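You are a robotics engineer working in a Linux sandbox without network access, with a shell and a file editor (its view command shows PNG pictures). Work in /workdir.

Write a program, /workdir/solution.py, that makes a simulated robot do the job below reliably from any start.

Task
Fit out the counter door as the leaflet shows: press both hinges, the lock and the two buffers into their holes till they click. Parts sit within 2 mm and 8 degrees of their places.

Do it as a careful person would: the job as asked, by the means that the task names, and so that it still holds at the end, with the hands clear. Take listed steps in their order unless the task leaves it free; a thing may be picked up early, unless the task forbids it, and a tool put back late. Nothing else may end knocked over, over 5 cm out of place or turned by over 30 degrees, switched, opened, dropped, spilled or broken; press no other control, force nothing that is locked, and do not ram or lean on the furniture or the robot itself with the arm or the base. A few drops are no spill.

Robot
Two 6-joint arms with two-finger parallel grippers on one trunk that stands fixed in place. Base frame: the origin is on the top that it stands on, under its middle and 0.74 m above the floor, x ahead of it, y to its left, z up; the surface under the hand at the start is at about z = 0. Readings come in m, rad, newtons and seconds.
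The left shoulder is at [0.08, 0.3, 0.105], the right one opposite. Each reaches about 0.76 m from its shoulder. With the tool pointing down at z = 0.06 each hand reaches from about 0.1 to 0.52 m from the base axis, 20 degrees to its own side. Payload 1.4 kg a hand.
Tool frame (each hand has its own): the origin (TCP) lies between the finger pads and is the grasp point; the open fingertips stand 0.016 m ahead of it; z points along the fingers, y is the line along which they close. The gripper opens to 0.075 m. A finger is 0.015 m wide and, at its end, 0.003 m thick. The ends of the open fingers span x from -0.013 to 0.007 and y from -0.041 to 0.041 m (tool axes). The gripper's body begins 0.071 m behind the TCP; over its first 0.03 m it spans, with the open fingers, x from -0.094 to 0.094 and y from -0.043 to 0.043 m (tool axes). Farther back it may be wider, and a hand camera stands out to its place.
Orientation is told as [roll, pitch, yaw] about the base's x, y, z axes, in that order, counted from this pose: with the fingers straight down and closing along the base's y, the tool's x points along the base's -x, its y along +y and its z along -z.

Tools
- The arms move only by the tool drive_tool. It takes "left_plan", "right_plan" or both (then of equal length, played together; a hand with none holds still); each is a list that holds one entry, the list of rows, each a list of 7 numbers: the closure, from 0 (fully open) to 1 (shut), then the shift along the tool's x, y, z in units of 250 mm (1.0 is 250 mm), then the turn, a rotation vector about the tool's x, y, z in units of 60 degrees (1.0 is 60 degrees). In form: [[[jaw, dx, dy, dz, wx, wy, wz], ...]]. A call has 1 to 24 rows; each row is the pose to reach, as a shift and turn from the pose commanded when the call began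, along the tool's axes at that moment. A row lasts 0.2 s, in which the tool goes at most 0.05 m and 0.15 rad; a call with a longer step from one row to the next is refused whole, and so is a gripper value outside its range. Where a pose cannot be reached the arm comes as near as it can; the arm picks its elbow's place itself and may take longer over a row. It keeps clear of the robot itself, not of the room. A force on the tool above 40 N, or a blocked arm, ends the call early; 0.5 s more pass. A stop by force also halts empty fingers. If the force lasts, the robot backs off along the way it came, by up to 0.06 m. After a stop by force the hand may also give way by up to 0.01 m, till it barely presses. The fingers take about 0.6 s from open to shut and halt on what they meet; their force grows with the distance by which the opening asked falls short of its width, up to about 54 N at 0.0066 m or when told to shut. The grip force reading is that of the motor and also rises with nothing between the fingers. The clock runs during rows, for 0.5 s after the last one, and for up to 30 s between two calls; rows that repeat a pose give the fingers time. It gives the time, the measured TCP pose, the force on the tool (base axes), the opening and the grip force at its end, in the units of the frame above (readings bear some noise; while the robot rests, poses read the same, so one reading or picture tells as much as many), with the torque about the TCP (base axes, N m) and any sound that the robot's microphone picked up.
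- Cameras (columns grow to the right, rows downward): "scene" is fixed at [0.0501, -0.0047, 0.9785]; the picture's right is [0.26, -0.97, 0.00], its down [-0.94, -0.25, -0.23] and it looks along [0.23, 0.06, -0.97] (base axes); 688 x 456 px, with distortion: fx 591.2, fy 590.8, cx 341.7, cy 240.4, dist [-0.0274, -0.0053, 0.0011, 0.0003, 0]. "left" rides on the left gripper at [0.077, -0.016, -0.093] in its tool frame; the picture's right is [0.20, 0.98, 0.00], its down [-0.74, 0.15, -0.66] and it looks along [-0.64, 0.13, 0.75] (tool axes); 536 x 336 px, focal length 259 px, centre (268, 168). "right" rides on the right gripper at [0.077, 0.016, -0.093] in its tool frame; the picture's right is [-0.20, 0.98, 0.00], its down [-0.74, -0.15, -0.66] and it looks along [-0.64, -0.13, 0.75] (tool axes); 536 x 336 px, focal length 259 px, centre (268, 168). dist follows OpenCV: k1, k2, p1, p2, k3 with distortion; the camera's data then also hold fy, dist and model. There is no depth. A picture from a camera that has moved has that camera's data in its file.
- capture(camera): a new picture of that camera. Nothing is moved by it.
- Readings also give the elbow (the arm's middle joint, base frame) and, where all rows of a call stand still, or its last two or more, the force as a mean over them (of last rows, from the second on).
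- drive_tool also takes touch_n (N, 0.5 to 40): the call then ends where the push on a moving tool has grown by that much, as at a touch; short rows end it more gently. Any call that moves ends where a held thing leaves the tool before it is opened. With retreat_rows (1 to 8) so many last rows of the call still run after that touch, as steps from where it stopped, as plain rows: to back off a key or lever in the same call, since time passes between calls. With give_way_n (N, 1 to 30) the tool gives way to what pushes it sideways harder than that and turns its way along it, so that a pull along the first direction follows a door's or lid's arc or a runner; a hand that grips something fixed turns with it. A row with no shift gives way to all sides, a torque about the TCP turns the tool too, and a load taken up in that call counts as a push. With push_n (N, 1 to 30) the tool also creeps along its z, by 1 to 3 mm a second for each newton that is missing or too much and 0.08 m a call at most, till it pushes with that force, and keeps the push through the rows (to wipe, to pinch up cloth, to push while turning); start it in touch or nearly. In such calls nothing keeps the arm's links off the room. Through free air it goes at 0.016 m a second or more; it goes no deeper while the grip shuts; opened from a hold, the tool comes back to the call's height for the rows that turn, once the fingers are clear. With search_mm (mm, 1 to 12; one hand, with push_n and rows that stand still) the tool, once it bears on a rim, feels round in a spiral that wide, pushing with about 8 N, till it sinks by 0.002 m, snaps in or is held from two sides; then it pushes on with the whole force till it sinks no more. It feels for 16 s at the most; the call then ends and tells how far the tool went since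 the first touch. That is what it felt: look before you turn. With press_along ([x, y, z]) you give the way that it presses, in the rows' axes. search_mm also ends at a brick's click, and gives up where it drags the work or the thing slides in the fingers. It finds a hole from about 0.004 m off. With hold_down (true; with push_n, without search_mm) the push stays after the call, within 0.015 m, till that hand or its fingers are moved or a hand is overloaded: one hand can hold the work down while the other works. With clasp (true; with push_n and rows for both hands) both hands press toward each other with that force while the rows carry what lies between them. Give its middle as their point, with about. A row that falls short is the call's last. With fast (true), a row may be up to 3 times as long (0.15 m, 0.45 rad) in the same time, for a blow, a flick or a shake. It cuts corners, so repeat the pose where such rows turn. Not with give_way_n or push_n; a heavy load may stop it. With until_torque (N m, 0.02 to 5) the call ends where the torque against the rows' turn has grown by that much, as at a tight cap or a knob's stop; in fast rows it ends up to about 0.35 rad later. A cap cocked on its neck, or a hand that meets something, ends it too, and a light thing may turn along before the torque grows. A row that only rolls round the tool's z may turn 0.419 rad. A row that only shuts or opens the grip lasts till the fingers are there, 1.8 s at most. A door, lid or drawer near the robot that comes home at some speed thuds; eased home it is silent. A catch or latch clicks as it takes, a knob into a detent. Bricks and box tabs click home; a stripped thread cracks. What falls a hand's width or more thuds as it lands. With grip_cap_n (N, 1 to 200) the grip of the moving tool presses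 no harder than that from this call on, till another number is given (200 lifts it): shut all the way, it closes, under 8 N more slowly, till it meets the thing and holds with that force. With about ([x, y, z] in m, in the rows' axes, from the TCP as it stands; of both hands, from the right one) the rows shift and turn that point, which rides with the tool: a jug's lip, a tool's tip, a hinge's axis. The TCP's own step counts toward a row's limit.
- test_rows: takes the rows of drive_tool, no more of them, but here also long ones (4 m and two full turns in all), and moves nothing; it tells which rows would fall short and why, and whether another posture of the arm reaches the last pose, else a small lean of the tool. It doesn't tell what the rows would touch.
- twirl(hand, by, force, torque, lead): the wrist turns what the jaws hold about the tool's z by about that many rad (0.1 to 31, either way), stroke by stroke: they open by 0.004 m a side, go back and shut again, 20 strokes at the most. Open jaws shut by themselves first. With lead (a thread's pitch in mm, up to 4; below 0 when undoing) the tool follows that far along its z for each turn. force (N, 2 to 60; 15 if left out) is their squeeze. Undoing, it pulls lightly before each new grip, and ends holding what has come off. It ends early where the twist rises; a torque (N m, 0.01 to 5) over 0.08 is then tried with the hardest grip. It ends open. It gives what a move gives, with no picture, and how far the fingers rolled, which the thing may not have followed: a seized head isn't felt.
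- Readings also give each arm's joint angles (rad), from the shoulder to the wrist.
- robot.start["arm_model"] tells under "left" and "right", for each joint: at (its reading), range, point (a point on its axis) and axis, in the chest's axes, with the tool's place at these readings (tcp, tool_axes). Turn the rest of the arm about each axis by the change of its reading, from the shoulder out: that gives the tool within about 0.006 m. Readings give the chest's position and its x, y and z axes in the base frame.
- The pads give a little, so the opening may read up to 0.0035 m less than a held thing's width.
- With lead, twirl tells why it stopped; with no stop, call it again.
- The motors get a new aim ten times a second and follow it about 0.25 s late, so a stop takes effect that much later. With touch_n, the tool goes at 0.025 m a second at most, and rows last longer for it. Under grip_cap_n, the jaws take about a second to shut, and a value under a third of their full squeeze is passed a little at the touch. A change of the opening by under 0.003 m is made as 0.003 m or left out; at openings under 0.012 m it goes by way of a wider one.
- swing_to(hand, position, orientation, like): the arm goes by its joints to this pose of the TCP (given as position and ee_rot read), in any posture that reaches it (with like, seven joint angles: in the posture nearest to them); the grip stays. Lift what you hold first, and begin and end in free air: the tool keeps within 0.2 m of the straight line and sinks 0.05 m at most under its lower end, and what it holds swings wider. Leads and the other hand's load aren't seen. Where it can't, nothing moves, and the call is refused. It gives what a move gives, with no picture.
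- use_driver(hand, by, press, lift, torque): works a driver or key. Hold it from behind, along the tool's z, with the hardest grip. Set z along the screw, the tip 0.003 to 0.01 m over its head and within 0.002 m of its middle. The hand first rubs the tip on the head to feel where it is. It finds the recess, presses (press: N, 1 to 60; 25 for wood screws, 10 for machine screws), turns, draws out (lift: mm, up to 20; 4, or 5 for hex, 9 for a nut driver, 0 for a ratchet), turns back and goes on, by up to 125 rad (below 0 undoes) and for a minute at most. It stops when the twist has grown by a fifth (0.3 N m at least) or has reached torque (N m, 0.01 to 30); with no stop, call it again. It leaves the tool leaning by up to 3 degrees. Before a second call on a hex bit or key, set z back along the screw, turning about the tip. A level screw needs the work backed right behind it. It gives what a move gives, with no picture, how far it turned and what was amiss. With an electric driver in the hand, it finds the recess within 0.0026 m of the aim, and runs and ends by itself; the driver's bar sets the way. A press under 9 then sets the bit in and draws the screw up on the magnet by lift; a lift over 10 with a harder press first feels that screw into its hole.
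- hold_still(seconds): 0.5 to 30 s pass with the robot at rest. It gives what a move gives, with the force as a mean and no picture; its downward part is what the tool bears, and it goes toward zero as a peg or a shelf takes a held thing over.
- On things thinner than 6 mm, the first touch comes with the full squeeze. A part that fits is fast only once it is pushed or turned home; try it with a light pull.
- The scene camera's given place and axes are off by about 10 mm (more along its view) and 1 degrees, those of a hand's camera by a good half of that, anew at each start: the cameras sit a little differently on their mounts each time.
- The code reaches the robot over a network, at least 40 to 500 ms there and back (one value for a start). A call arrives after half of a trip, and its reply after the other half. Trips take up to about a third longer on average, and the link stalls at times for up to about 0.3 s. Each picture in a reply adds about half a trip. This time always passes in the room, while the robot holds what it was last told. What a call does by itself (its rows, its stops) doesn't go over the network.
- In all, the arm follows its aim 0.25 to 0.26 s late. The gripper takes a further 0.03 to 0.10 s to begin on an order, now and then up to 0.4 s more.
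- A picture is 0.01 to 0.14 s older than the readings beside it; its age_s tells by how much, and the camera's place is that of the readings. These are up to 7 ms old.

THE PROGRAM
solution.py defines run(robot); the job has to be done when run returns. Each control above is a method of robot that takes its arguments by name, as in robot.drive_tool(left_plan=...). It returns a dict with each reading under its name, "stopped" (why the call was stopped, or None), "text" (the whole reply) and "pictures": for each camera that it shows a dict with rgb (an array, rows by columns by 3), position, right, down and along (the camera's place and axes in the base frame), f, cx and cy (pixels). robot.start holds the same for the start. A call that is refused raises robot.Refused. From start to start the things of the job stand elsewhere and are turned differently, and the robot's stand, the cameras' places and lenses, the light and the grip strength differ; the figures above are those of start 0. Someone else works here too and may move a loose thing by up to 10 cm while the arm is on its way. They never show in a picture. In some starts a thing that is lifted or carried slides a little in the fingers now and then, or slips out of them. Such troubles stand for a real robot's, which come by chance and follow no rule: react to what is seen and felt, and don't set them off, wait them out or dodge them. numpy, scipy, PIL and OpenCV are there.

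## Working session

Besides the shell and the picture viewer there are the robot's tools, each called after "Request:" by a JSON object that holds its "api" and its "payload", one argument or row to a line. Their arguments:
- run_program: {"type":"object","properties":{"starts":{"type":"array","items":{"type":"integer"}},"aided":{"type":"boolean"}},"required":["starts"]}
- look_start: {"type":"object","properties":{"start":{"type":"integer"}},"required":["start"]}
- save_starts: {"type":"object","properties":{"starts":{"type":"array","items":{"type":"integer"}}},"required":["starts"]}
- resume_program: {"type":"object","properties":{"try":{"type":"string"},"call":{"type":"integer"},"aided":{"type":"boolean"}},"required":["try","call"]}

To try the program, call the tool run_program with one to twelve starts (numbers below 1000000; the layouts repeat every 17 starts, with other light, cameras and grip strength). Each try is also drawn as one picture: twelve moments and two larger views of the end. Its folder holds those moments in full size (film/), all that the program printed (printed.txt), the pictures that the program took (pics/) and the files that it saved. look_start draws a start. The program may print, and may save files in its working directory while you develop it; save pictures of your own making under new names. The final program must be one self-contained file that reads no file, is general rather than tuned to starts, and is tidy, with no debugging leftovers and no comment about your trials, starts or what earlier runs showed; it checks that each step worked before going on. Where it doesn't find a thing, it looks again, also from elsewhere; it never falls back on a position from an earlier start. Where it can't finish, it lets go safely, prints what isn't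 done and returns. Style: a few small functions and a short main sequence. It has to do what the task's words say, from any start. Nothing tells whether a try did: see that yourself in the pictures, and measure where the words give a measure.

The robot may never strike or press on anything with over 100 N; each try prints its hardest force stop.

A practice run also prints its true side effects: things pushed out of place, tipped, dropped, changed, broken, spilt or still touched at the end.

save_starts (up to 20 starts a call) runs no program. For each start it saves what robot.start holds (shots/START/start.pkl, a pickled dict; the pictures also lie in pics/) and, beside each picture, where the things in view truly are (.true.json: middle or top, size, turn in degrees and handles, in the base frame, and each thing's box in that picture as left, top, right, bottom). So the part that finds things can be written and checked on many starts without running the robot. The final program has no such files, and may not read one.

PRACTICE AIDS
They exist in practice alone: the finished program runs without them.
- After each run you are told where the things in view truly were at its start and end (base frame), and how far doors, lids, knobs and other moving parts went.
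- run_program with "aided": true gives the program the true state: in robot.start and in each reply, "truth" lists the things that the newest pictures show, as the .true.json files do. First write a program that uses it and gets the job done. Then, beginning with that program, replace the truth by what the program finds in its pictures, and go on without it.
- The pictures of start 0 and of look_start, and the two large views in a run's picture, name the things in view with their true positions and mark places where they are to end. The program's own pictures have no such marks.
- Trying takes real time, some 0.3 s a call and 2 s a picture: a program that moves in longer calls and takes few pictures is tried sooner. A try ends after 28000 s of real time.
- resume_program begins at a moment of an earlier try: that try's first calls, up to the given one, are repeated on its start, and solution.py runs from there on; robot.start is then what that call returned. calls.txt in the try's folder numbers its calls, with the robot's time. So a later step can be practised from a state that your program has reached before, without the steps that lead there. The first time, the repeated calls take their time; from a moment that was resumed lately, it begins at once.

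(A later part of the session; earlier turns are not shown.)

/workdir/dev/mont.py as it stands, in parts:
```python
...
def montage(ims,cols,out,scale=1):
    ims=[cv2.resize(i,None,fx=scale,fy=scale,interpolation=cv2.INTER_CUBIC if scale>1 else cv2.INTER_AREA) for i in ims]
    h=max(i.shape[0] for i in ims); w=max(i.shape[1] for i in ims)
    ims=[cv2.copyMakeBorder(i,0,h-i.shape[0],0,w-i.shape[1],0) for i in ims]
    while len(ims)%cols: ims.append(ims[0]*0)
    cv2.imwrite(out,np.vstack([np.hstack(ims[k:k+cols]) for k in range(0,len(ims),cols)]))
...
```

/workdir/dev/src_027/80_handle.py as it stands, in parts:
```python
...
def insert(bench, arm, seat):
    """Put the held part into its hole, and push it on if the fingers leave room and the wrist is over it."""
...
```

```bash
cd /workdir; for s in 68 75; do echo == $s; awk '{d=$2-p; p=$2; printf "%s:%s%.1f ", $1, substr($4,1,1), d} END{print ""}' runs/025_start$s/calls.txt | cut -c1500-7000 | fold -w 220; done
```

```text
== 68
9:c0.1 180:s0.8 181:d4.3 182:c0.1 183:s6.7 184:d3.7 185:c0.1 186:s0.9 187:d3.8 188:c0.1 189:s0.9 190:d4.9 191:c0.1 192:s9.2 193:d5.1 194:c0.2 195:s0.8 196:d3.4 197:c0.1 198:s0.9 199:d4.4 200:c0.1 201:s7.7 202:d3.6 203:c0
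.1 204:s0.9 205:d2.6 206:c0.1 207:s0.9 208:d3.0 209:c0.1 210:s0.8 211:d5.5 212:d1.8 213:c0.1 214:s1.3 215:d3.2 216:c0.1 217:s0.9 218:d5.5 219:d2.6 220:c0.1 221:s0.9 222:d3.0 223:c0.1 224:d2.9 225:s0.8 226:d5.3 227:s0.8 2
28:d3.8 229:c0.1 230:d3.7 231:d5.1 232:d1.7 233:s0.8 234:d2.9 235:c0.1 236:s1.3 237:d2.2 238:s0.8 239:d1.6 240:d3.0 241:s0.9 242:d2.9 243:c0.1 244:s0.8 245:d4.3 246:c0.1 247:s0.9 248:d4.2 249:c0.1 250:s30.8 251:d4.7 252:
c0.1 253:s0.8 254:d4.7 255:c0.1 256:s0.8 257:d2.7 258:c0.0 259:s0.9 260:d5.5 261:d4.0 262:c0.3 263:s1.5 264:d4.2 265:c0.1 266:s0.8 267:d5.4 268:c0.1 269:s0.9 270:d3.0 271:c0.1 272:d14.0 273:s0.8 274:d3.8 275:s0.8 276:d4.
6 277:c0.1 278:d4.1 279:d5.2 280:d5.2 281:d1.6 282:s0.8 283:d2.8 284:c0.1 285:s1.5 286:d5.5 287:d2.6 288:c0.1 289:d6.1 290:d5.2 291:d5.2 292:d5.2 293:d5.2 294:d1.8 295:c0.1 296:d6.0 297:d5.2 298:d5.2 299:d5.2 300:d5.2 30
1:s0.8 302:d5.2 303:d5.2 304:d5.2 305:s0.9 306:d1.6 307:d3.6 308:s0.8 309:d5.4 310:d0.9 311:s0.8 312:d5.5 313:d1.4 314:c0.1 315:s0.8 316:d5.5 317:d2.4 318:c0.1 319:s0.9 320:d3.8 321:c0.2 322:d4.2 323:s0.8 324:d3.6 325:c0
.1 326:d3.0 327:d5.2 328:d1.6 329:s0.8 330:d1.3 331:s0.8 332:c0.1 333:d1.7 334:d2.8 335:s0.9 336:d3.0 337:c0.1 338:s0.8 339:d5.6 340:d2.2 341:c0.1 342:s0.8 343:d3.4 344:c0.1 345:d31.5 346:s0.8 347:d4.0 348:s0.8 349:d5.5 
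350:d0.8 351:c0.1 352:d3.0 353:d5.1 354:d5.3 355:d5.2 356:d1.6 357:s0.8 358:d2.8 359:c0.1 360:s1.2 361:d5.5 362:d1.6 363:c0.1 364:d3.2 365:d1.4 366:d4.0 367:s0.9 368:d4.1 369:c0.1 370:s0.8 371:d5.5 372:d2.0 373:c0.1 374:
s0.8 375:d3.4 376:c0.1 377:d5.5 378:s0.8 379:d5.4 380:d3.0 381:s0.8 382:d5.4 383:d1.4 384:c0.1 385:d3.8 386:d5.2 387:d5.2 388:d1.6 389:s0.8 390:d2.8 391:c0.1 392:s1.5 393:d5.4 394:d1.6 395:c0.1 396:d5.7 397:d5.2 398:d5.2
 399:d5.2 400:d1.6 401:c0.1 402:d5.8 403:d5.2 404:d5.3 405:d5.2 406:d5.2 407:s0.8 408:d5.2 409:d5.2 410:d5.2 411:s0.8 412:d1.6 413:d3.8 414:s0.9 415:d5.6 416:c0.1 417:s0.9 418:d4.6 419:c0.1 420:s0.8 421:d6.3 422:d2.8 423
:c0.1 424:d1.7 425:s0.8 426:d5.6 427:d1.9 428:s0.7 429:d5.1 430:c0.1 431:d2.6 432:d5.2 433:d5.2 434:d1.6 435:s0.8 436:d1.9 437:s0.8 438:c0.1 439:d1.6 440:d2.8 441:s0.9 442:d2.6 443:c0.1 444:s0.8 445:d5.5 446:c0.1 447:s0.
8 448:d5.5 449:d2.0 450:c0.1 451:d5.1 452:s0.8 453:d5.5 454:d2.6 455:c0.1 456:d2.8 457:d5.3 458:d5.2 459:d1.6 460:s0.9 461:d2.8 462:c0.1 463:s1.1 464:d3.5 465:c0.1 466:d5.6 467:d5.2 468:d5.2 469:d5.2 470:d1.6 471:c0.1 47
2:d5.5 473:d5.2 474:d5.2 475:d5.2 476:d5.2 477:s0.8 478:d5.2 479:d5.2 480:s0.9 481:d1.6 482:d2.6 483:s0.8 484:d4.1 485:c0.1 486:s0.8 487:d5.5 488:c0.1 489:s0.8 490:d5.5 491:d2.0 492:c0.1 493:d5.4 494:s0.8 495:d5.0 496:s0
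.8 497:d4.8 498:s0.8 499:d1.4 500:d3.0 501:s0.9 502:d5.4 503:d0.8 504:s0.8 505:d4.5 506:c0.0 507:s0.9 508:d4.0 509:c0.1 510:s0.9 511:d5.4 512:d3.2 513:c0.1 514:d5.1 515:s0.8 516:d6.0 517:d1.6 518:c0.1 519:d2.7 520:d5.2 5
21:d5.2 522:d5.2 523:d1.6 524:s0.8 525:d2.8 526:c0.0 527:s1.0 528:d5.5 529:d1.8 530:c0.1 531:d5.4 532:d5.2 533:d5.3 534:d1.5 535:c0.1 536:d5.5 537:d5.2 538:d5.2 539:d5.2 540:d5.2 541:s0.8 542:d1.4 543:d2.8 544:d1.7 545:s
0.8 546:d5.5 547:d0.8 548:c0.0 549:d2.5 550:d5.2 551:d5.2 552:d5.2 553:d5.2 554:d5.2 555:d5.2 556:s0.9 557:d2.6 558:s0.9 559:d3.4 560:c0.1 561:s0.9 562:d3.8 563:c0.1 564:s0.9 565:d5.6 566:d2.8 567:c0.1 568:d2.7 569:s0.9 
570:d5.4 571:d1.6 572:s0.8 573:d4.6 574:c0.1 575:d3.1 576:d5.2 577:d1.6 578:s0.8 579:d2.8 580:c0.1 581:s1.1 582:d2.8 583:s0.8 584:d1.6 585:d2.8 586:s0.8 587:d4.6 588:c0.1 589:s0.9 590:d4.2 591:c0.1 592:s0.9 593:d5.4 594:
d1.0 595:c0.1 596:s8.7 597:d4.1 598:c0.0 599:s0.9 600:d5.4 601:d3.0 602:c0.1 603:s0.9 604:d3.0 605:c0.1 606:s0.8 607:d2.8 608:c0.1 609:s1.1 610:d2.8 611:c0.1 612:s0.9 613:d3.4 614:c0.1 615:s0.9 616:d4.2 617:c0.1 618:d8.7
 619:s0.8 620:d5.2 621:s0.8 622:d5.6 623:d2.0 624:c0.1 625:d3.1 626:d5.2 627:d5.2 628:d5.2 629:d1.6 630:s0.8 631:d2.9 632:c0.1 633:s1.0 634:d5.5 635:d1.0 636:c0.1 637:d5.5 638:d5.2 639:d5.2 640:d1.6 641:c0.1 642:d5.5 643
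:d5.2 644:d5.2 645:s0.8 646:d1.8 647:c0.1 648:d5.5 649:d5.2 650:d5.2 651:s0.8 652:d1.6 653:d2.8 654:d1.7 655:s0.8 656:d4.7 657:c0.1 658:d2.2 659:d5.2 660:d5.2 661:d5.2 662:d5.2 663:d5.2 664:s0.8 665:d2.6 666:s0.9 667:d3.
6 668:c0.1 669:s0.9 670:d3.4 671:c0.1 672:s0.9 673:d5.4 674:d1.8 675:c0.1 676:d1.7 677:d3.4 678:s0.8 679:d5.4 680:d1.4 
== 75
d3.2 180:c0.1 181:s0.8 182:d5.4 183:d1.4 184:c0.1 185:s0.8 186:d4.2 187:c0.1 188:d31.6 189:s0.8 190:d5.5 191:d2.3 192:c0.1 193:d5.0 194:d5.2 195:d5.2 196:d5.1 197:d5.2 198:d5.2 199:d5.2 200:d5.2 201:d5.1 202:d5.2 203:s0.
9 204:d5.0 205:s0.8 206:d3.4 207:c0.1 208:s0.8 209:d5.5 210:d1.0 211:c0.0 212:s0.9 213:d3.4 214:c0.0 215:d31.8 216:s0.8 217:d4.4 218:s0.8 219:d5.4 220:d0.8 221:c0.0 222:d1.5 223:d1.6 224:s0.8 225:d5.4 226:d0.7 227:s1.0 2
28:d5.3 229:d0.8 230:c0.1 231:s0.8 232:d3.9 233:c0.0 234:s0.9 235:d5.0 236:c0.0 237:d31.4 238:s0.8 239:d5.1 240:c0.0 241:d5.0 242:d5.2 243:d5.2 244:d5.1 245:d5.2 246:d5.2 247:d5.2 248:d0.8 249:s0.8 250:s0.8 251:d4.9 252:
s0.9 253:d2.6 254:c0.0 255:s0.9 256:d4.3 257:c0.1 258:s0.8 259:d5.5 260:c0.0 261:d31.4 262:s0.8 263:d4.8 264:s0.8 265:d5.4 266:d2.3 267:c0.1 268:d5.0 269:d5.2 270:d5.1 271:d5.2 272:d3.8 273:s0.8 274:s0.7 275:d4.0 276:s0.
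8 277:d5.6 278:d2.4 279:s0.9 280:d4.4 281:c0.0 282:s0.9 283:d4.6 284:c0.0 285:s0.9 286:d5.4 287:d1.8 288:c0.0 289:d10.2 290:s0.8 291:d4.6 292:s0.8 293:d5.4 294:c0.1 295:d3.7 296:d5.2 297:d1.6 298:s0.7 299:d2.8 300:c0.1 3
01:s1.2 302:d5.1 303:c0.1 304:d5.7 305:d5.2 306:d5.2 307:d1.8 308:c0.1 309:d5.8 310:d5.2 311:d5.2 312:d5.1 313:d5.2 314:s0.8 315:d5.2 316:d5.2 317:d5.2 318:s0.8 319:d1.6 320:d3.7 321:s0.9 322:d3.4 323:c0.1 324:s0.8 325:d
3.2 326:c0.1 327:s0.9 328:d5.1 329:c0.0 330:d1.6 331:s0.8 332:d5.4 333:s0.7 334:d4.0 335:c0.1 336:d3.9 337:d5.2 338:d1.5 339:s0.8 340:d2.8 341:c0.1 342:s1.4 343:d2.2 344:c0.1 345:d5.9 346:d5.1 347:d5.2 348:d5.2 349:d1.8 
350:c0.1 351:d5.7 352:d5.2 353:d5.1 354:d5.2 355:d5.2 356:s0.8 357:d5.2 358:d5.2 359:d5.1 360:s0.9 361:d1.5 362:d3.8 363:s0.9 364:d2.6 365:c0.0 366:s0.9 367:d3.8 368:c0.1 369:s0.8 370:d3.8 371:c0.1 372:d1.8 373:s0.8 374:
d5.4 375:d0.8 376:c0.1 377:d2.6 378:d1.6 379:s0.8 380:d2.8 381:c0.1 382:s1.1 383:d4.4 384:c0.1 385:d5.6 386:d5.1 387:d5.2 388:d5.2 389:d1.6 390:c0.0 391:d5.6 392:d5.2 393:d5.1 394:d5.2 395:d5.2 396:s0.8 397:d5.2 398:d5.1
 399:d5.2 400:s0.9 401:d1.5 402:d2.6 403:s0.9 404:d3.4 405:c0.0 406:s0.9 407:d5.0 408:c0.0 409:s0.9 410:d5.6 411:d2.9 412:c0.1 413:d3.3 414:s0.8 415:d3.8 416:c0.0 417:d2.7 418:d1.5 419:s0.8 420:d2.8 421:c0.1 422:s0.9 423
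:d5.5 424:d1.4 425:c0.0 426:d5.4 427:d5.2 428:d5.2 429:d1.8 430:c0.1 431:d5.3 432:d5.2 433:d5.2 434:d5.1 435:d5.2 436:s0.8 437:d5.2 438:d5.2 439:d5.2 440:d5.1 441:d5.2 442:s0.8 443:d1.6 444:d2.6 445:s0.8 446:d3.1 447:c0.
0 448:s0.9 449:d5.4 450:d0.8 451:c0.0 452:s0.8 453:d5.5 454:d1.2 455:c0.0 456:d2.3 457:s0.8 458:d5.0 459:s0.8 460:d4.6 461:c0.0 462:d3.0 463:d1.6 464:s0.8 465:d2.8 466:c0.0 467:s1.1 468:d5.6 469:d2.3 470:c0.1 471:d3.2 47
2:d1.4 473:d3.0 474:s0.8 475:d5.4 476:d2.4 477:s0.8 478:d4.6 479:c0.0 480:s0.9 481:d4.5 482:c0.1 483:s0.9 484:d5.3 485:d1.0 486:c0.1 487:d2.2 488:s0.8 489:d4.6 490:s0.8 491:d4.9 492:c0.1 493:d2.8 494:d5.2 495:d1.6 496:s0
.8 497:d2.7 498:c0.1 499:s1.0 500:d5.5 501:d1.0 502:c0.0 503:d5.4 504:d5.2 505:d5.2 506:d5.1 507:d5.2 508:d1.8 509:c0.1 510:d5.4 511:d5.2 512:d5.2 513:d5.2 514:d5.2 515:d5.1 516:s0.8 517:d1.4 518:d2.8 519:d1.7 520:s0.8 5
21:d5.2 522:c0.0 523:d2.8 524:d5.2 525:d5.2 526:d5.1 527:d5.2 528:s0.8 529:d2.6 530:s0.9 531:d4.2 532:c0.0 533:s0.9 534:d3.4 535:c0.1 536:s0.8 537:d5.4 538:d2.9 539:c0.1 540:d1.7 541:d3.6 542:s0.8 543:d5.4 544:d1.3 
```

```bash
cd /workdir; ls; ls src dev | head -150; wc -l src/*
```

```text
__pycache__
dev
pics
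runs
shots
solution.py
src
start0
v
dev:
base.py
build.sh
cal.pkl
cal.py
cal0.py
cal2.py
cal9.pkl
calls.py
col.py
crop.py
door_geo.py
e1.py
e10.py
e11.py
e2.py
e3.py
e4.py
e5.py
e6.py
e7.py
e8.py
e9.py
ed.py
final025.py
fing.pkl
fits.py
kin.py
lib.py
lock77.npy
mont.py
pics.py
reach.py
replay.py
sol018.py
sol020.py
sol022.py
sol023.py
sol024.py
sol026.py
sol027.py
src_019
src_020
src_023
src_024
src_025
src_027
stress.py
t1.py
t10.py
t11.py
t12.py
t13.py
t14.py
t15.py
t16.py
t17.py
t18.py
t19.py
t2.py
t20.py
t21.py
t22.py
t23.py
t24.py
t25.py
t26.py
t27.py
t28.py
t29.py
t3.py
t30.py
t31.py
t32.py
t33.py
t34.py
t35.py
t36.py
t37.py
t38.py
t39.py
t4.py
t40.py
t41.py
t42.py
t43.py
t44.py
t45.py
t46.py
t47.py
t48.py
t49.py
t5.py
t50.py
t51.py
t52.py
t53.py
t54.py
t55.py
t56.py
t57.py
t58.py
t59.py
t6.py
t60.py
t61.py
t62.py
t63.py
t64.py
t65.py
t66.py
t67.py
t68.py
t69.py
t7.py
t70.py
t71.py
t72.py
t8.py
t9.py
truthworld.py
unused.py
wrap.py

src:
10_geometry.py
20_shapes.py
30_vision.py
40_arm.py
50_bench.py
60_survey.py
62_find.py
65_survey.py
70_plan.py
75_parts.py
80_handle.py
90_main.py
  119 src/10_geometry.py
  135 src/20_shapes.py
  177 src/30_vision.py
  257 src/40_arm.py
  206 src/50_bench.py
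   53 src/60_survey.py
   90 src/62_find.py
   72 src/65_survey.py
  215 src/70_plan.py
  154 src/75_parts.py
  234 src/80_handle.py
  117 src/90_main.py
 1829 total
```

```bash
cd /workdir; cat dev/build.sh; dev/build.sh; python dev/unused.py; grep -n "#dev\|log(" solution.py | head; wc solution.py
```

```text
#!/bin/bash
# usage: build.sh [dev files...]  (none: final)
cd /workdir
for f in src/[0-9]*.py; do cat $f; echo; echo; done | sed -e :a -e '/^\n*$/{$d;N;ba' -e '}' > solution.py
if [ $# = 0 ]; then sed -i '/#dev$/d' solution.py; fi
for f in "$@"; do echo; echo; cat dev/$f; done >> solution.py
python -m py_compile solution.py && wc -l solution.py
1833 solution.py
never loaded ['_']
long route 37
undefined set()
long lines []
974:    out[shown] = np.log(cv2.GaussianBlur(view.rgb, (0, 0), 1)[row, column] + 8.0) @ TO_HUES
 1833 11460 88691 solution.py
```

Request:
{"api": "run_program", "payload": {
  "starts": [70,74,78,82,85,86,87,89,90,94,105,111]
}}

```text
start 70: the program ran to its end; ended at 1452 s after 534 calls; force stops 0; side effects: none; picture: runs/028_start70/film.png
truly, at the start (base frame, m): counter door blank middle [0.28, 0.018, 0.009], turned -92.0 degrees; concealed hinge middle [0.388, 0.267, 0.046], turned -1.0 degrees; concealed hinge middle [0.328, -0.237, 0.046], turned 176.0 degrees; brass cupboard lock middle [0.321, -0.306, 0.016], turned 166.0 degrees; door buffer middle [0.295, 0.385, 0.008], turned 16.0 degrees; door buffer middle [0.393, -0.19, 0.008], turned 110.0 degrees; hinge parts board middle [0.348, 0.268, 0.009], turned -91.0 degrees; lock parts board middle [0.288, -0.234, 0.009], turned -94.0 degrees; counter door leaflet middle [0.569, -0.045, 0.133], turned -91.0 degrees
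truly, at the end (base frame, m): counter door blank middle [0.28, 0.017, 0.009], turned -92.0 degrees; concealed hinge middle [0.361, 0.11, 0.046], turned -92.0 degrees; concealed hinge middle [0.356, -0.079, 0.046], turned -92.0 degrees; brass cupboard lock middle [0.204, 0.02, 0.016], turned -92.0 degrees; door buffer middle [0.202, 0.158, 0.019], turned 138.0 degrees; door buffer middle [0.194, -0.118, 0.019], turned -54.0 degrees

start 74: the program ran to its end; ended at 1259 s after 466 calls; force stops 0; side effects: none; picture: runs/028_start74/film.png
truly, at the start (base frame, m): counter door blank middle [0.288, -0.05, 0.009], turned -94.0 degrees; concealed hinge middle [0.37, 0.206, 0.046], turned -3.0 degrees; concealed hinge middle [0.385, -0.307, 0.046], turned -178.0 degrees; brass cupboard lock middle [0.296, -0.287, 0.016], turned 2.0 degrees; door buffer middle [0.301, 0.301, 0.008], turned -75.0 degrees; door buffer middle [0.423, -0.383, 0.008], turned -70.0 degrees; lock parts board middle [0.345, -0.308, 0.009], turned -88.0 degrees; hinge parts board middle [0.33, 0.208, 0.009], turned -93.0 degrees; counter door leaflet middle [0.571, 0.032, 0.133], turned -91.0 degrees
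truly, at the end (base frame, m): counter door blank middle [0.288, -0.051, 0.009], turned -94.0 degrees; concealed hinge middle [0.374, 0.039, 0.046], turned -94.0 degrees; concealed hinge middle [0.36, -0.151, 0.046], turned -94.0 degrees; brass cupboard lock middle [0.212, -0.045, 0.016], turned -94.0 degrees; door buffer middle [0.216, 0.093, 0.019], turned 27.0 degrees; door buffer middle [0.197, -0.182, 0.019], turned -92.0 degrees

start 78: the program ran to its end; ended at 1327 s after 477 calls; force stops 0; side effects: none; picture: runs/028_start78/film.png
truly, at the start (base frame, m): counter door blank middle [0.255, -0.037, 0.009], turned -94.0 degrees; concealed hinge middle [0.367, 0.218, 0.046], turned 0.0 degrees; concealed hinge middle [0.357, -0.315, 0.046], turned 177.0 degrees; brass cupboard lock middle [0.27, -0.288, 0.016], turned -3.0 degrees; door buffer middle [0.329, 0.329, 0.008], turned 42.0 degrees; door buffer middle [0.418, -0.352, 0.008], turned 169.0 degrees; lock parts board middle [0.317, -0.313, 0.009], turned -93.0 degrees; hinge parts board middle [0.327, 0.217, 0.009], turned -90.0 degrees; counter door leaflet middle [0.573, -0.038, 0.133], turned -93.0 degrees
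truly, at the end (base frame, m): counter door blank middle [0.254, -0.037, 0.009], turned -94.0 degrees; concealed hinge middle [0.34, 0.052, 0.046], turned -95.0 degrees; concealed hinge middle [0.326, -0.138, 0.046], turned -94.0 degrees; brass cupboard lock middle [0.178, -0.031, 0.016], turned -94.0 degrees; door buffer middle [0.162, -0.168, 0.019], turned -35.0 degrees; door buffer middle [0.183, 0.107, 0.019], turned 29.0 degrees

start 82: the program ran to its end; ended at 1541 s after 517 calls; force stops 0; side effects: none; picture: runs/028_start82/film.png
truly, at the start (base frame, m): counter door blank middle [0.3, 0.028, 0.009], turned -3.0 degrees; concealed hinge middle [0.36, 0.231, 0.046], turned 0.0 degrees; concealed hinge middle [0.36, -0.305, 0.046], turned 180.0 degrees; brass cupboard lock middle [0.221, -0.255, 0.015], turned 28.0 degrees; door buffer middle [0.245, 0.336, 0.008], turned -51.0 degrees; lock parts board middle [0.32, -0.305, 0.009], turned -90.0 degrees; hinge parts board middle [0.32, 0.23, 0.009], turned -90.0 degrees; counter door leaflet middle [0.577, -0.045, 0.133], turned -90.0 degrees
truly, at the end (base frame, m): counter door blank middle [0.3, 0.027, 0.009], turned -3.0 degrees; concealed hinge middle [0.399, 0.101, 0.046], turned -3.0 degrees; concealed hinge middle [0.209, 0.112, 0.046], turned -3.0 degrees; brass cupboard lock middle [0.295, -0.049, 0.016], turned -3.0 degrees; door buffer middle [0.433, -0.062, 0.019], turned 134.0 degrees; door buffer middle [0.157, -0.047, 0.019], turned -101.0 degrees; lock parts board middle [0.321, -0.305, 0.009], turned -90.0 degrees

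start 85: the program ran to its end; ended at 1346 s after 476 calls; force stops 0; side effects: none; picture: runs/028_start85/film.png
truly, at the start (base frame, m): counter door blank middle [0.247, 0.026, 0.009], turned 22.0 degrees; concealed hinge middle [0.366, 0.27, 0.046], turned 2.0 degrees; concealed hinge middle [0.36, -0.255, 0.046], turned -180.0 degrees; brass cupboard lock middle [0.272, -0.232, 0.016], turned 0.0 degrees; door buffer middle [0.266, 0.342, 0.008], turned -149.0 degrees; door buffer middle [0.219, -0.247, 0.008], turned 112.0 degrees; hinge parts board middle [0.326, 0.268, 0.009], turned -88.0 degrees; lock parts board middle [0.32, -0.255, 0.009], turned -90.0 degrees; counter door leaflet middle [0.572, 0.037, 0.133], turned -88.0 degrees
truly, at the end (base frame, m): counter door blank middle [0.247, 0.025, 0.009], turned 23.0 degrees; concealed hinge middle [0.304, 0.134, 0.046], turned 23.0 degrees; concealed hinge middle [0.128, 0.062, 0.046], turned 22.0 degrees; brass cupboard lock middle [0.275, -0.045, 0.016], turned 23.0 degrees; door buffer middle [0.405, 0.002, 0.019], turned 166.0 degrees; door buffer middle [0.15, -0.103, 0.019], turned -59.0 degrees; lock parts board middle [0.32, -0.255, 0.009], turned -90.0 degrees

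start 86: the program ran to its end; ended at 1325 s after 488 calls; force stops 0; side effects: none; picture: runs/028_start86/film.png
truly, at the start (base frame, m): counter door blank middle [0.286, 0.165, 0.009], turned 155.0 degrees; concealed hinge middle [0.555, 0.239, 0.046], turned -44.0 degrees; concealed hinge middle [0.18, -0.117, 0.046], turned 135.0 degrees; brass cupboard lock middle [0.108, 0.011, 0.015], turned 76.0 degrees; door buffer middle [0.55, 0.351, 0.008], turned -66.0 degrees; door buffer middle [0.179, -0.204, 0.008], turned 101.0 degrees; hinge parts board middle [0.527, 0.266, 0.009], turned -134.0 degrees; counter door leaflet middle [0.573, -0.032, 0.133], turned -137.0 degrees; lock parts board middle [0.152, -0.088, 0.009], turned -135.0 degrees
truly, at the end (base frame, m): counter door blank middle [0.285, 0.165, 0.009], turned 155.0 degrees; concealed hinge middle [0.166, 0.134, 0.046], turned 155.0 degrees; concealed hinge middle [0.338, 0.053, 0.046], turned 154.0 degrees; brass cupboard lock middle [0.318, 0.234, 0.016], turned 155.0 degrees; door buffer middle [0.445, 0.18, 0.019], turned 103.0 degrees; door buffer middle [0.196, 0.298, 0.019], turned 89.0 degrees

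start 87: the program ran to its end; ended at 1260 s after 455 calls; force stops 0; side effects: none; picture: runs/028_start87/film.png
truly, at the start (base frame, m): counter door blank middle [0.28, 0.018, 0.009], turned -92.0 degrees; concealed hinge middle [0.388, 0.267, 0.046], turned -1.0 degrees; concealed hinge middle [0.328, -0.237, 0.046], turned 176.0 degrees; brass cupboard lock middle [0.321, -0.306, 0.016], turned 166.0 degrees; door buffer middle [0.295, 0.385, 0.008], turned 16.0 degrees; door buffer middle [0.393, -0.19, 0.008], turned 110.0 degrees; hinge parts board middle [0.348, 0.268, 0.009], turned -91.0 degrees; lock parts board middle [0.288, -0.234, 0.009], turned -94.0 degrees; counter door leaflet middle [0.569, -0.045, 0.133], turned -91.0 degrees
truly, at the end (base frame, m): counter door blank middle [0.28, 0.018, 0.009], turned -91.0 degrees; concealed hinge middle [0.361, 0.111, 0.046], turned -92.0 degrees; concealed hinge middle [0.356, -0.079, 0.046], turned -92.0 degrees; brass cupboard lock middle [0.203, 0.02, 0.016], turned -91.0 degrees; door buffer middle [0.194, -0.118, 0.019], turned -35.0 degrees; door buffer middle [0.201, 0.158, 0.019], turned 49.0 degrees; hinge parts board middle [0.348, 0.268, 0.009], turned -91.0 degrees

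start 89: the program ran to its end; ended at 1376 s after 449 calls; force stops 0; side effects: none; picture: runs/028_start89/film.png
truly, at the start (base frame, m): counter door blank middle [0.279, -0.088, 0.009], turned 12.0 degrees; concealed hinge middle [0.379, 0.228, 0.046], turned 6.0 degrees; concealed hinge middle [0.384, -0.357, 0.046], turned 161.0 degrees; brass cupboard lock middle [0.308, -0.308, 0.016], turned -19.0 degrees; door buffer middle [0.257, 0.321, 0.008], turned 164.0 degrees; door buffer middle [0.212, -0.274, 0.008], turned 72.0 degrees; lock parts board middle [0.346, -0.344, 0.009], turned -109.0 degrees; hinge parts board middle [0.339, 0.224, 0.009], turned -84.0 degrees; counter door leaflet middle [0.568, -0.027, 0.133], turned -90.0 degrees
truly, at the end (base frame, m): counter door blank middle [0.279, -0.088, 0.009], turned 12.0 degrees; concealed hinge middle [0.356, 0.008, 0.046], turned 11.0 degrees; concealed hinge middle [0.169, -0.03, 0.046], turned 12.0 degrees; brass cupboard lock middle [0.294, -0.163, 0.016], turned 11.0 degrees; door buffer middle [0.16, -0.196, 0.019], turned -28.0 degrees; door buffer middle [0.43, -0.141, 0.019], turned 151.0 degrees; lock parts board middle [0.346, -0.344, 0.009], turned -109.0 degrees

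start 90: the program ran to its end; ended at 1399 s after 507 calls; force stops 0; side effects: none; picture: runs/028_start90/film.png
truly, at the start (base frame, m): counter door blank middle [0.255, -0.045, 0.009], turned -172.0 degrees; concealed hinge middle [0.397, 0.209, 0.046], turned 12.0 degrees; concealed hinge middle [0.362, -0.296, 0.046], turned -179.0 degrees; brass cupboard lock middle [0.223, -0.239, 0.016], turned 97.0 degrees; door buffer middle [0.23, 0.3, 0.008], turned -73.0 degrees; door buffer middle [0.187, -0.308, 0.008], turned 1.0 degrees; lock parts board middle [0.322, -0.296, 0.009], turned -89.0 degrees; hinge parts board middle [0.358, 0.2, 0.009], turned -78.0 degrees; counter door leaflet middle [0.581, -0.04, 0.133], turned -88.0 degrees
truly, at the end (base frame, m): counter door blank middle [0.255, -0.046, 0.009], turned -172.0 degrees; concealed hinge middle [0.36, -0.111, 0.046], turned -172.0 degrees; concealed hinge middle [0.172, -0.137, 0.046], turned -172.0 degrees; brass cupboard lock middle [0.244, 0.03, 0.016], turned -172.0 degrees; door buffer middle [0.107, 0.016, 0.019], turned 67.0 degrees; door buffer middle [0.38, 0.054, 0.019], turned 151.0 degrees

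start 94: the program ran to its end; ended at 1385 s after 526 calls; force stops 0; side effects: none; picture: runs/028_start94/film.png
truly, at the start (base frame, m): counter door blank middle [0.317, -0.044, 0.009], turned 85.0 degrees; concealed hinge middle [0.381, 0.216, 0.046], turned 4.0 degrees; concealed hinge middle [0.379, -0.303, 0.046], turned -173.0 degrees; brass cupboard lock middle [0.288, -0.291, 0.016], turned 7.0 degrees; door buffer middle [0.322, 0.338, 0.008], turned -116.0 degrees; door buffer middle [0.424, -0.387, 0.011], turned 57.0 degrees; lock parts board middle [0.339, -0.308, 0.009], turned -83.0 degrees; hinge parts board middle [0.341, 0.212, 0.009], turned -86.0 degrees; counter door leaflet middle [0.578, -0.012, 0.133], turned -89.0 degrees
truly, at the end (base frame, m): counter door blank middle [0.316, -0.044, 0.009], turned 85.0 degrees; concealed hinge middle [0.247, 0.058, 0.046], turned 85.0 degrees; concealed hinge middle [0.229, -0.131, 0.046], turned 85.0 degrees; brass cupboard lock middle [0.392, -0.051, 0.016], turned 84.0 degrees; door buffer middle [0.411, 0.086, 0.019], turned -167.0 degrees; door buffer middle [0.385, -0.189, 0.019], turned 43.0 degrees; lock parts board middle [0.339, -0.308, 0.009], turned -83.0 degrees
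Trying again: stopped in row 6 (right hand): the held thing left the tool; the commanded pose is now the measured one

start 105: the program ran to its end; ended at 1475 s after 524 calls; force stops 0; side effects: none; picture: runs/028_start105/film.png
truly, at the start (base frame, m): counter door blank middle [0.254, 0.014, 0.009], turned -24.0 degrees; concealed hinge middle [0.377, 0.253, 0.046], turned 2.0 degrees; concealed hinge middle [0.36, -0.255, 0.046], turned -180.0 degrees; brass cupboard lock middle [0.272, -0.232, 0.016], turned 0.0 degrees; door buffer middle [0.265, 0.319, 0.01], turned 12.0 degrees; door buffer middle [0.326, -0.333, 0.008], turned -106.0 degrees; hinge parts board middle [0.337, 0.251, 0.009], turned -88.0 degrees; lock parts board middle [0.32, -0.255, 0.009], turned -90.0 degrees; counter door leaflet middle [0.575, -0.049, 0.133], turned -90.0 degrees
truly, at the end (base frame, m): counter door blank middle [0.254, 0.013, 0.009], turned -24.0 degrees; concealed hinge middle [0.2, 0.124, 0.046], turned -25.0 degrees; concealed hinge middle [0.373, 0.046, 0.046], turned -25.0 degrees; brass cupboard lock middle [0.222, -0.056, 0.016], turned -24.0 degrees; door buffer middle [0.094, -0.005, 0.019], turned -148.0 degrees; door buffer middle [0.346, -0.118, 0.019], turned -72.0 degrees; lock parts board middle [0.32, -0.255, 0.009], turned -90.0 degrees

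start 111: the program ran to its end; ended at 1250 s after 468 calls; force stops 0; side effects: none; picture: runs/028_start111/film.png
truly, at the start (base frame, m): counter door blank middle [0.317, -0.044, 0.009], turned 85.0 degrees; concealed hinge middle [0.381, 0.216, 0.046], turned 4.0 degrees; concealed hinge middle [0.379, -0.303, 0.046], turned -173.0 degrees; brass cupboard lock middle [0.288, -0.291, 0.016], turned 7.0 degrees; door buffer middle [0.322, 0.338, 0.008], turned -116.0 degrees; door buffer middle [0.424, -0.387, 0.011], turned 57.0 degrees; lock parts board middle [0.339, -0.308, 0.009], turned -83.0 degrees; hinge parts board middle [0.341, 0.212, 0.009], turned -86.0 degrees; counter door leaflet middle [0.578, -0.012, 0.133], turned -89.0 degrees
truly, at the end (base frame, m): counter door blank middle [0.316, -0.044, 0.009], turned 84.0 degrees; concealed hinge middle [0.229, -0.131, 0.046], turned 85.0 degrees; door buffer middle [0.411, 0.086, 0.019], turned -131.0 degrees; door buffer middle [0.384, -0.189, 0.019], turned -94.0 degrees; lock parts board middle [0.337, -0.304, 0.009], turned -83.0 degrees
```

View /workdir/runs/028_start111/film.png

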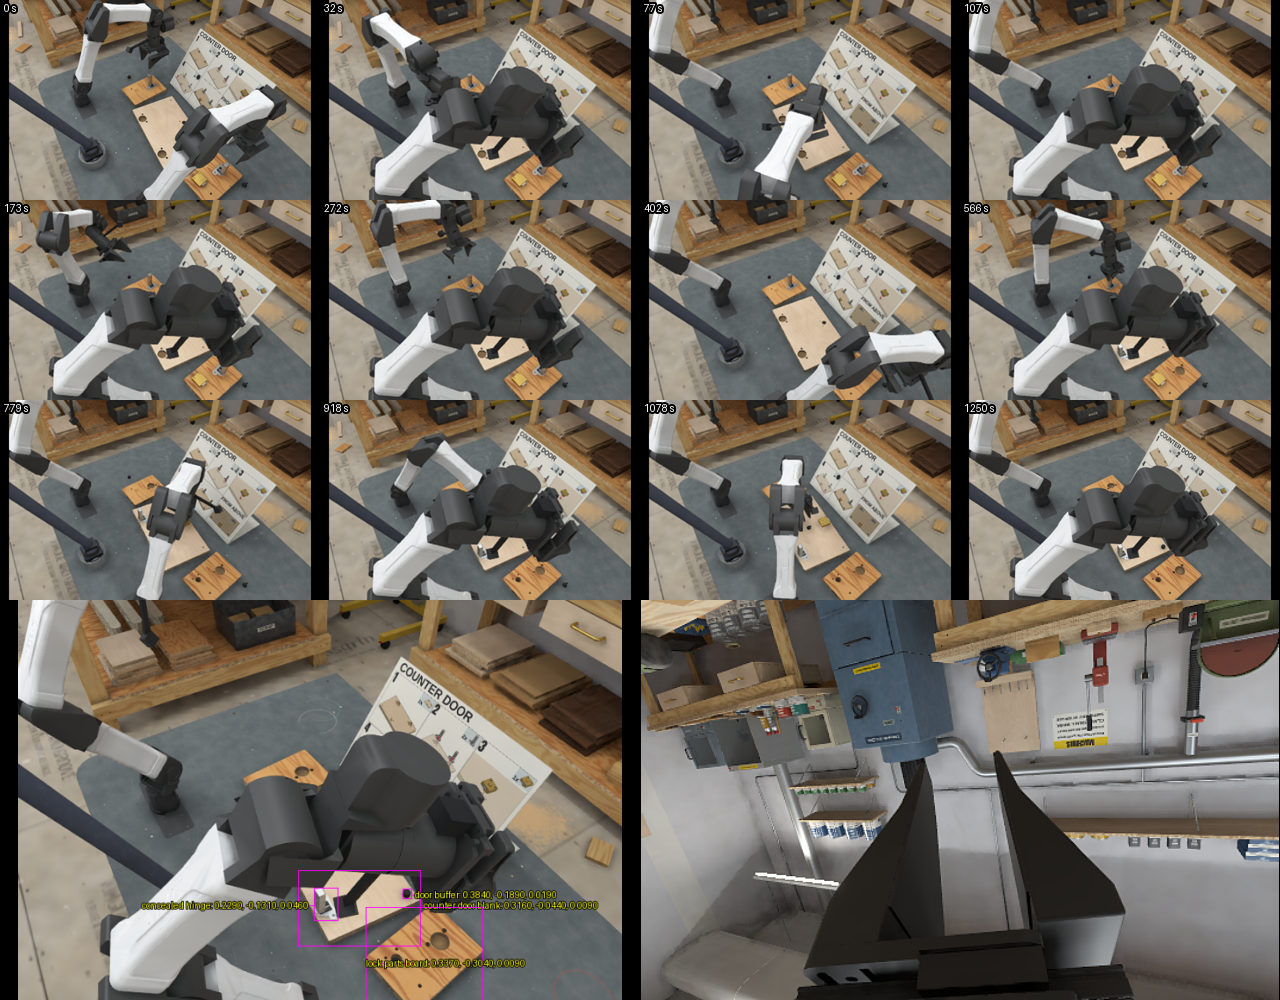

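```bash
cd /workdir; for d in runs/028_*; do echo "$d: $(cat $d/printed.txt | tr '\n' '|')"; done; ls runs/028_start111 runs/028_start111/film; ls runs/028_start111/pics | tail -8
```

```text
runs/028_start105: 
runs/028_start111: 
runs/028_start70: 
runs/028_start74: 
runs/028_start78: 
runs/028_start82: 
runs/028_start85: 
runs/028_start86: 
runs/028_start87: 
runs/028_start89: 
runs/028_start90: 
runs/028_start94: Trying again: stopped in row 6 (right hand): the held thing left the tool; the commanded pose is now the measured one|
runs/028_start111:
calls.txt
film
film.png
pics
printed.txt
solution.py

runs/028_start111/film:
00_0s.png
01_32s.png
02_77s.png
03_107s.png
04_173s.png
05_272s.png
06_402s.png
07_566s.png
08_779s.png
09_918s.png
10_1078s.png
11_1250s.png
498_right.json
498_right.png
509_right.json
509_right.png
512_right.json
512_right.png
516_right.json
516_right.png
```

```bash
cd /workdir; ls runs/028_start111/pics | grep png | tail -14 | tr '\n' ' '; cat dev/mont.py | head -30; tail -30 runs/028_start111/calls.txt | cut -c1-150; cat src/90_main.py
```

```text
441_right.png 444_right.png 450_right.png 453_right.png 458_right.png 462_right.png 469_right.png 473_right.png 478_right.png 486_right.png 498_right.png 509_right.png 512_right.png 516_right.png import sys,pickle,numpy as np,cv2,glob
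def load(run):
    return pickle.load(open(glob.glob(f'/workdir/runs/{int(run):03d}_*/log.pkl')[0],'rb'))
def montage(ims,cols,out,scale=1):
    ims=[cv2.resize(i,None,fx=scale,fy=scale,interpolation=cv2.INTER_CUBIC if scale>1 else cv2.INTER_AREA) for i in ims]
    h=max(i.shape[0] for i in ims); w=max(i.shape[1] for i in ims)
    ims=[cv2.copyMakeBorder(i,0,h-i.shape[0],0,w-i.shape[1],0) for i in ims]
    while len(ims)%cols: ims.append(ims[0]*0)
    cv2.imwrite(out,np.vstack([np.hstack(ims[k:k+cols]) for k in range(0,len(ims),cols)]))
if __name__=='__main__':
    L=load(sys.argv[1]); idx=eval(sys.argv[2]) if len(sys.argv)>2 else range(len(L))
    ims=[]
    for i in idx:
        if i>=len(L): break
        im=L[i]['pic']['rgb'][:,:,::-1].copy(); cv2.putText(im,f"{i} {L[i]['tag']}",(5,15),0,0.5,(0,0,255),1); ims.append(im)
    montage(ims,int(sys.argv[3]) if len(sys.argv)>3 else 3,'/workdir/v/m.png',float(sys.argv[4]) if len(sys.argv)>4 else 1)
439 1182.9 s drive_tool
440 1183.7 s swing_to
441 1185.2 s drive_tool
442 1188.0 s drive_tool
443 1189.7 s drive_tool
444 1190.5 s swing_to
445 1195.2 s drive_tool
446 1195.3 s capture
447 1197.9 s drive_tool
448 1203.1 s drive_tool
449 1208.3 s drive_tool
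450 1213.5 s drive_tool
451 1218.6 s drive_tool
452 1219.4 s swing_to
453 1221.8 s drive_tool
454 1222.6 s swing_to
455 1225.2 s drive_tool
456 1225.2 s capture
457 1226.1 s swing_to
458 1229.7 s drive_tool
459 1229.7 s capture
460 1230.5 s swing_to
461 1235.9 s drive_tool
462 1236.9 s drive_tool
463 1237.1 s capture
464 1238.8 s drive_tool
465 1242.3 s drive_tool
466 1243.1 s swing_to
467 1248.7 s drive_tool
468 1250.1 s drive_tool
# ---------------------------------------------------------------- the job

def spot_of(bench, part):
    """The spot of the door in whose hole the part stands, pressed home or not; else None."""
    for spot in part.kind.spots:
        off = inv(bench.door.pose @ spot) @ part.pose
        if (norm(off[:2, 3]) < 6 * MM and off[2, 3] < 0.7 * part.kind.depth and off[2, 2] > np.cos(20 * DEG)
                and (len(part.kind.spins) > 1 or off[0, 0] > np.cos(15 * DEG))):
            return spot
    return None


def next_plan(bench, kind):
    """The cheapest first step of the cheapest way to share out the loose parts among the free holes."""
    taken = [part.spot[:3, 3] for part in bench.kin(kind) if part.spot is not None]
    free = [spot for spot in kind.spots if all(norm(spot[:3, 3] - place) > 0.01 for place in taken)]
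    plans = [[Plan(bench, part, spot) for spot in free] for part in bench.kin(kind) if part.spot is None]
    shares = [[row[k] for row, k in zip(plans, order)] for order in permutations(range(len(free)), len(plans))]
    return min(min(shares, key=lambda share: sum(min(plan.cost, 99) for plan in share)), key=lambda plan: plan.cost)


def bring(bench, plan):
    """Take a part and press it into its hole, or else put it down where it can be gripped better."""
    part, arm = plan.part, pick(bench, plan)
    seat = plan.seat_for(arm)
    try:
        if seat is not None:
            insert(bench, arm, seat)
    except Trouble as trouble:
        if not arm.holds:
            raise
        print(f"Taking a new grip: {trouble}")
    if arm.load:
        lay(bench, arm, plan.rest_for(arm))
    elif not bench.clicked:
        press(bench, part)


def check(bench, part):
    """A part that has clicked has to show in its hole; one that has not is looked for, wherever it has got to.

    One that stays silent under three presses counts as home if it is flush, and is taken out again if not.
    """
    if bench.clicked and part.spot is not None:
        part.pose, part.home = bench.door.pose @ part.spot, True
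        views = close_views(bench, part.centre, part)
        seen = refine(views, part.shape, part.pose, spread_of(1, 2), bench.blockers(part), reaches=(5, 3, 2, 1.5))
        log("  home? %.2f" % seen.score, untwist(inv(part.pose) @ seen.pose) / spread_of(1, 1), fit=(views, part.shape, seen.pose, bench.blockers(part)))  #dev
        if seen.score < 0.35:
            raise Lost("the door is not where it was")
    else:
        find_again(bench, part)
        part.spot = spot_of(bench, part)
        flush = (part.pose - bench.door.pose)[2, 3] < 1.5 * MM
        part.home = part.spot is not None and (bench.clicked or flush and part.presses >= 3)
        if not part.home and part.presses >= 3:
            part.spot, part.presses = None, 0


def back_off(bench):
    """Put down what the hands hold, and lift them clear."""
    for arm in bench.arms:
        if arm.load:
            set_down(bench, arm)
        elif arm.tool()[2, 3] < 0.12:
            arm.set_jaws(max(arm.opening, 0.03))
            rise(arm, 0.05)


def fit(bench, kind):
    """Fit all parts of a kind, step by step from wherever a part has got to."""
    for part in bench.kin(kind):
        part.spot = spot_of(bench, part)
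    steps = 4 + 5 * len(kind.spots)
    while not all(part.home for part in bench.kin(kind)):
        steps -= 1
        if steps < 0:
            raise Lost(f"a {kind.name} would not go home")
        standing = [part for part in bench.kin(kind) if part.spot is not None and not part.home]
        plan = None if standing else next_plan(bench, kind)
        part = plan.part if plan else standing[0]
        for arm in bench.arms:
            arm.clicks = 0
        try:
            bring(bench, plan) if plan else press(bench, part)
        except Trouble as trouble:
            print(f"Trying again: {trouble}")
            back_off(bench)
        check(bench, part)
        for arm in bench.arms if part.home else ():
            arm.tried.clear()


def withdraw(bench):
    back_off(bench)
    for arm in bench.arms:
        with suppress(Trouble):
            bench.park(arm)


def run(robot):
    bench = Bench(robot)
    for _ in range(4):
        try:
            survey(bench)
            find_parts(bench)
            for kind in KINDS:
                fit(bench, kind)
            break
        except (Lost, Trouble) as trouble:
            print(f"Looking afresh: {trouble}")
        finally:
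            withdraw(bench)
    for kind in KINDS:
        missing = len(kind.spots) - sum(part.home for part in bench.kin(kind))
        if missing:
            print(f"Not done: {missing} {kind.name}(s) not pressed home")
```

```bash
cd /workdir; python - <<'E'
import sys,cv2,glob
sys.path.insert(0,'dev')
from mont import montage
fs=sorted(glob.glob('runs/028_start111/pics/*.png'))[-9:]
ims=[]
for f in fs:
    im=cv2.imread(f); cv2.putText(im,f.split('/')[-1],(5,15),0,0.5,(0,0,255),1); ims.append(im)
montage(ims,3,'v/m.png')
E
```

```text
(no output)
```

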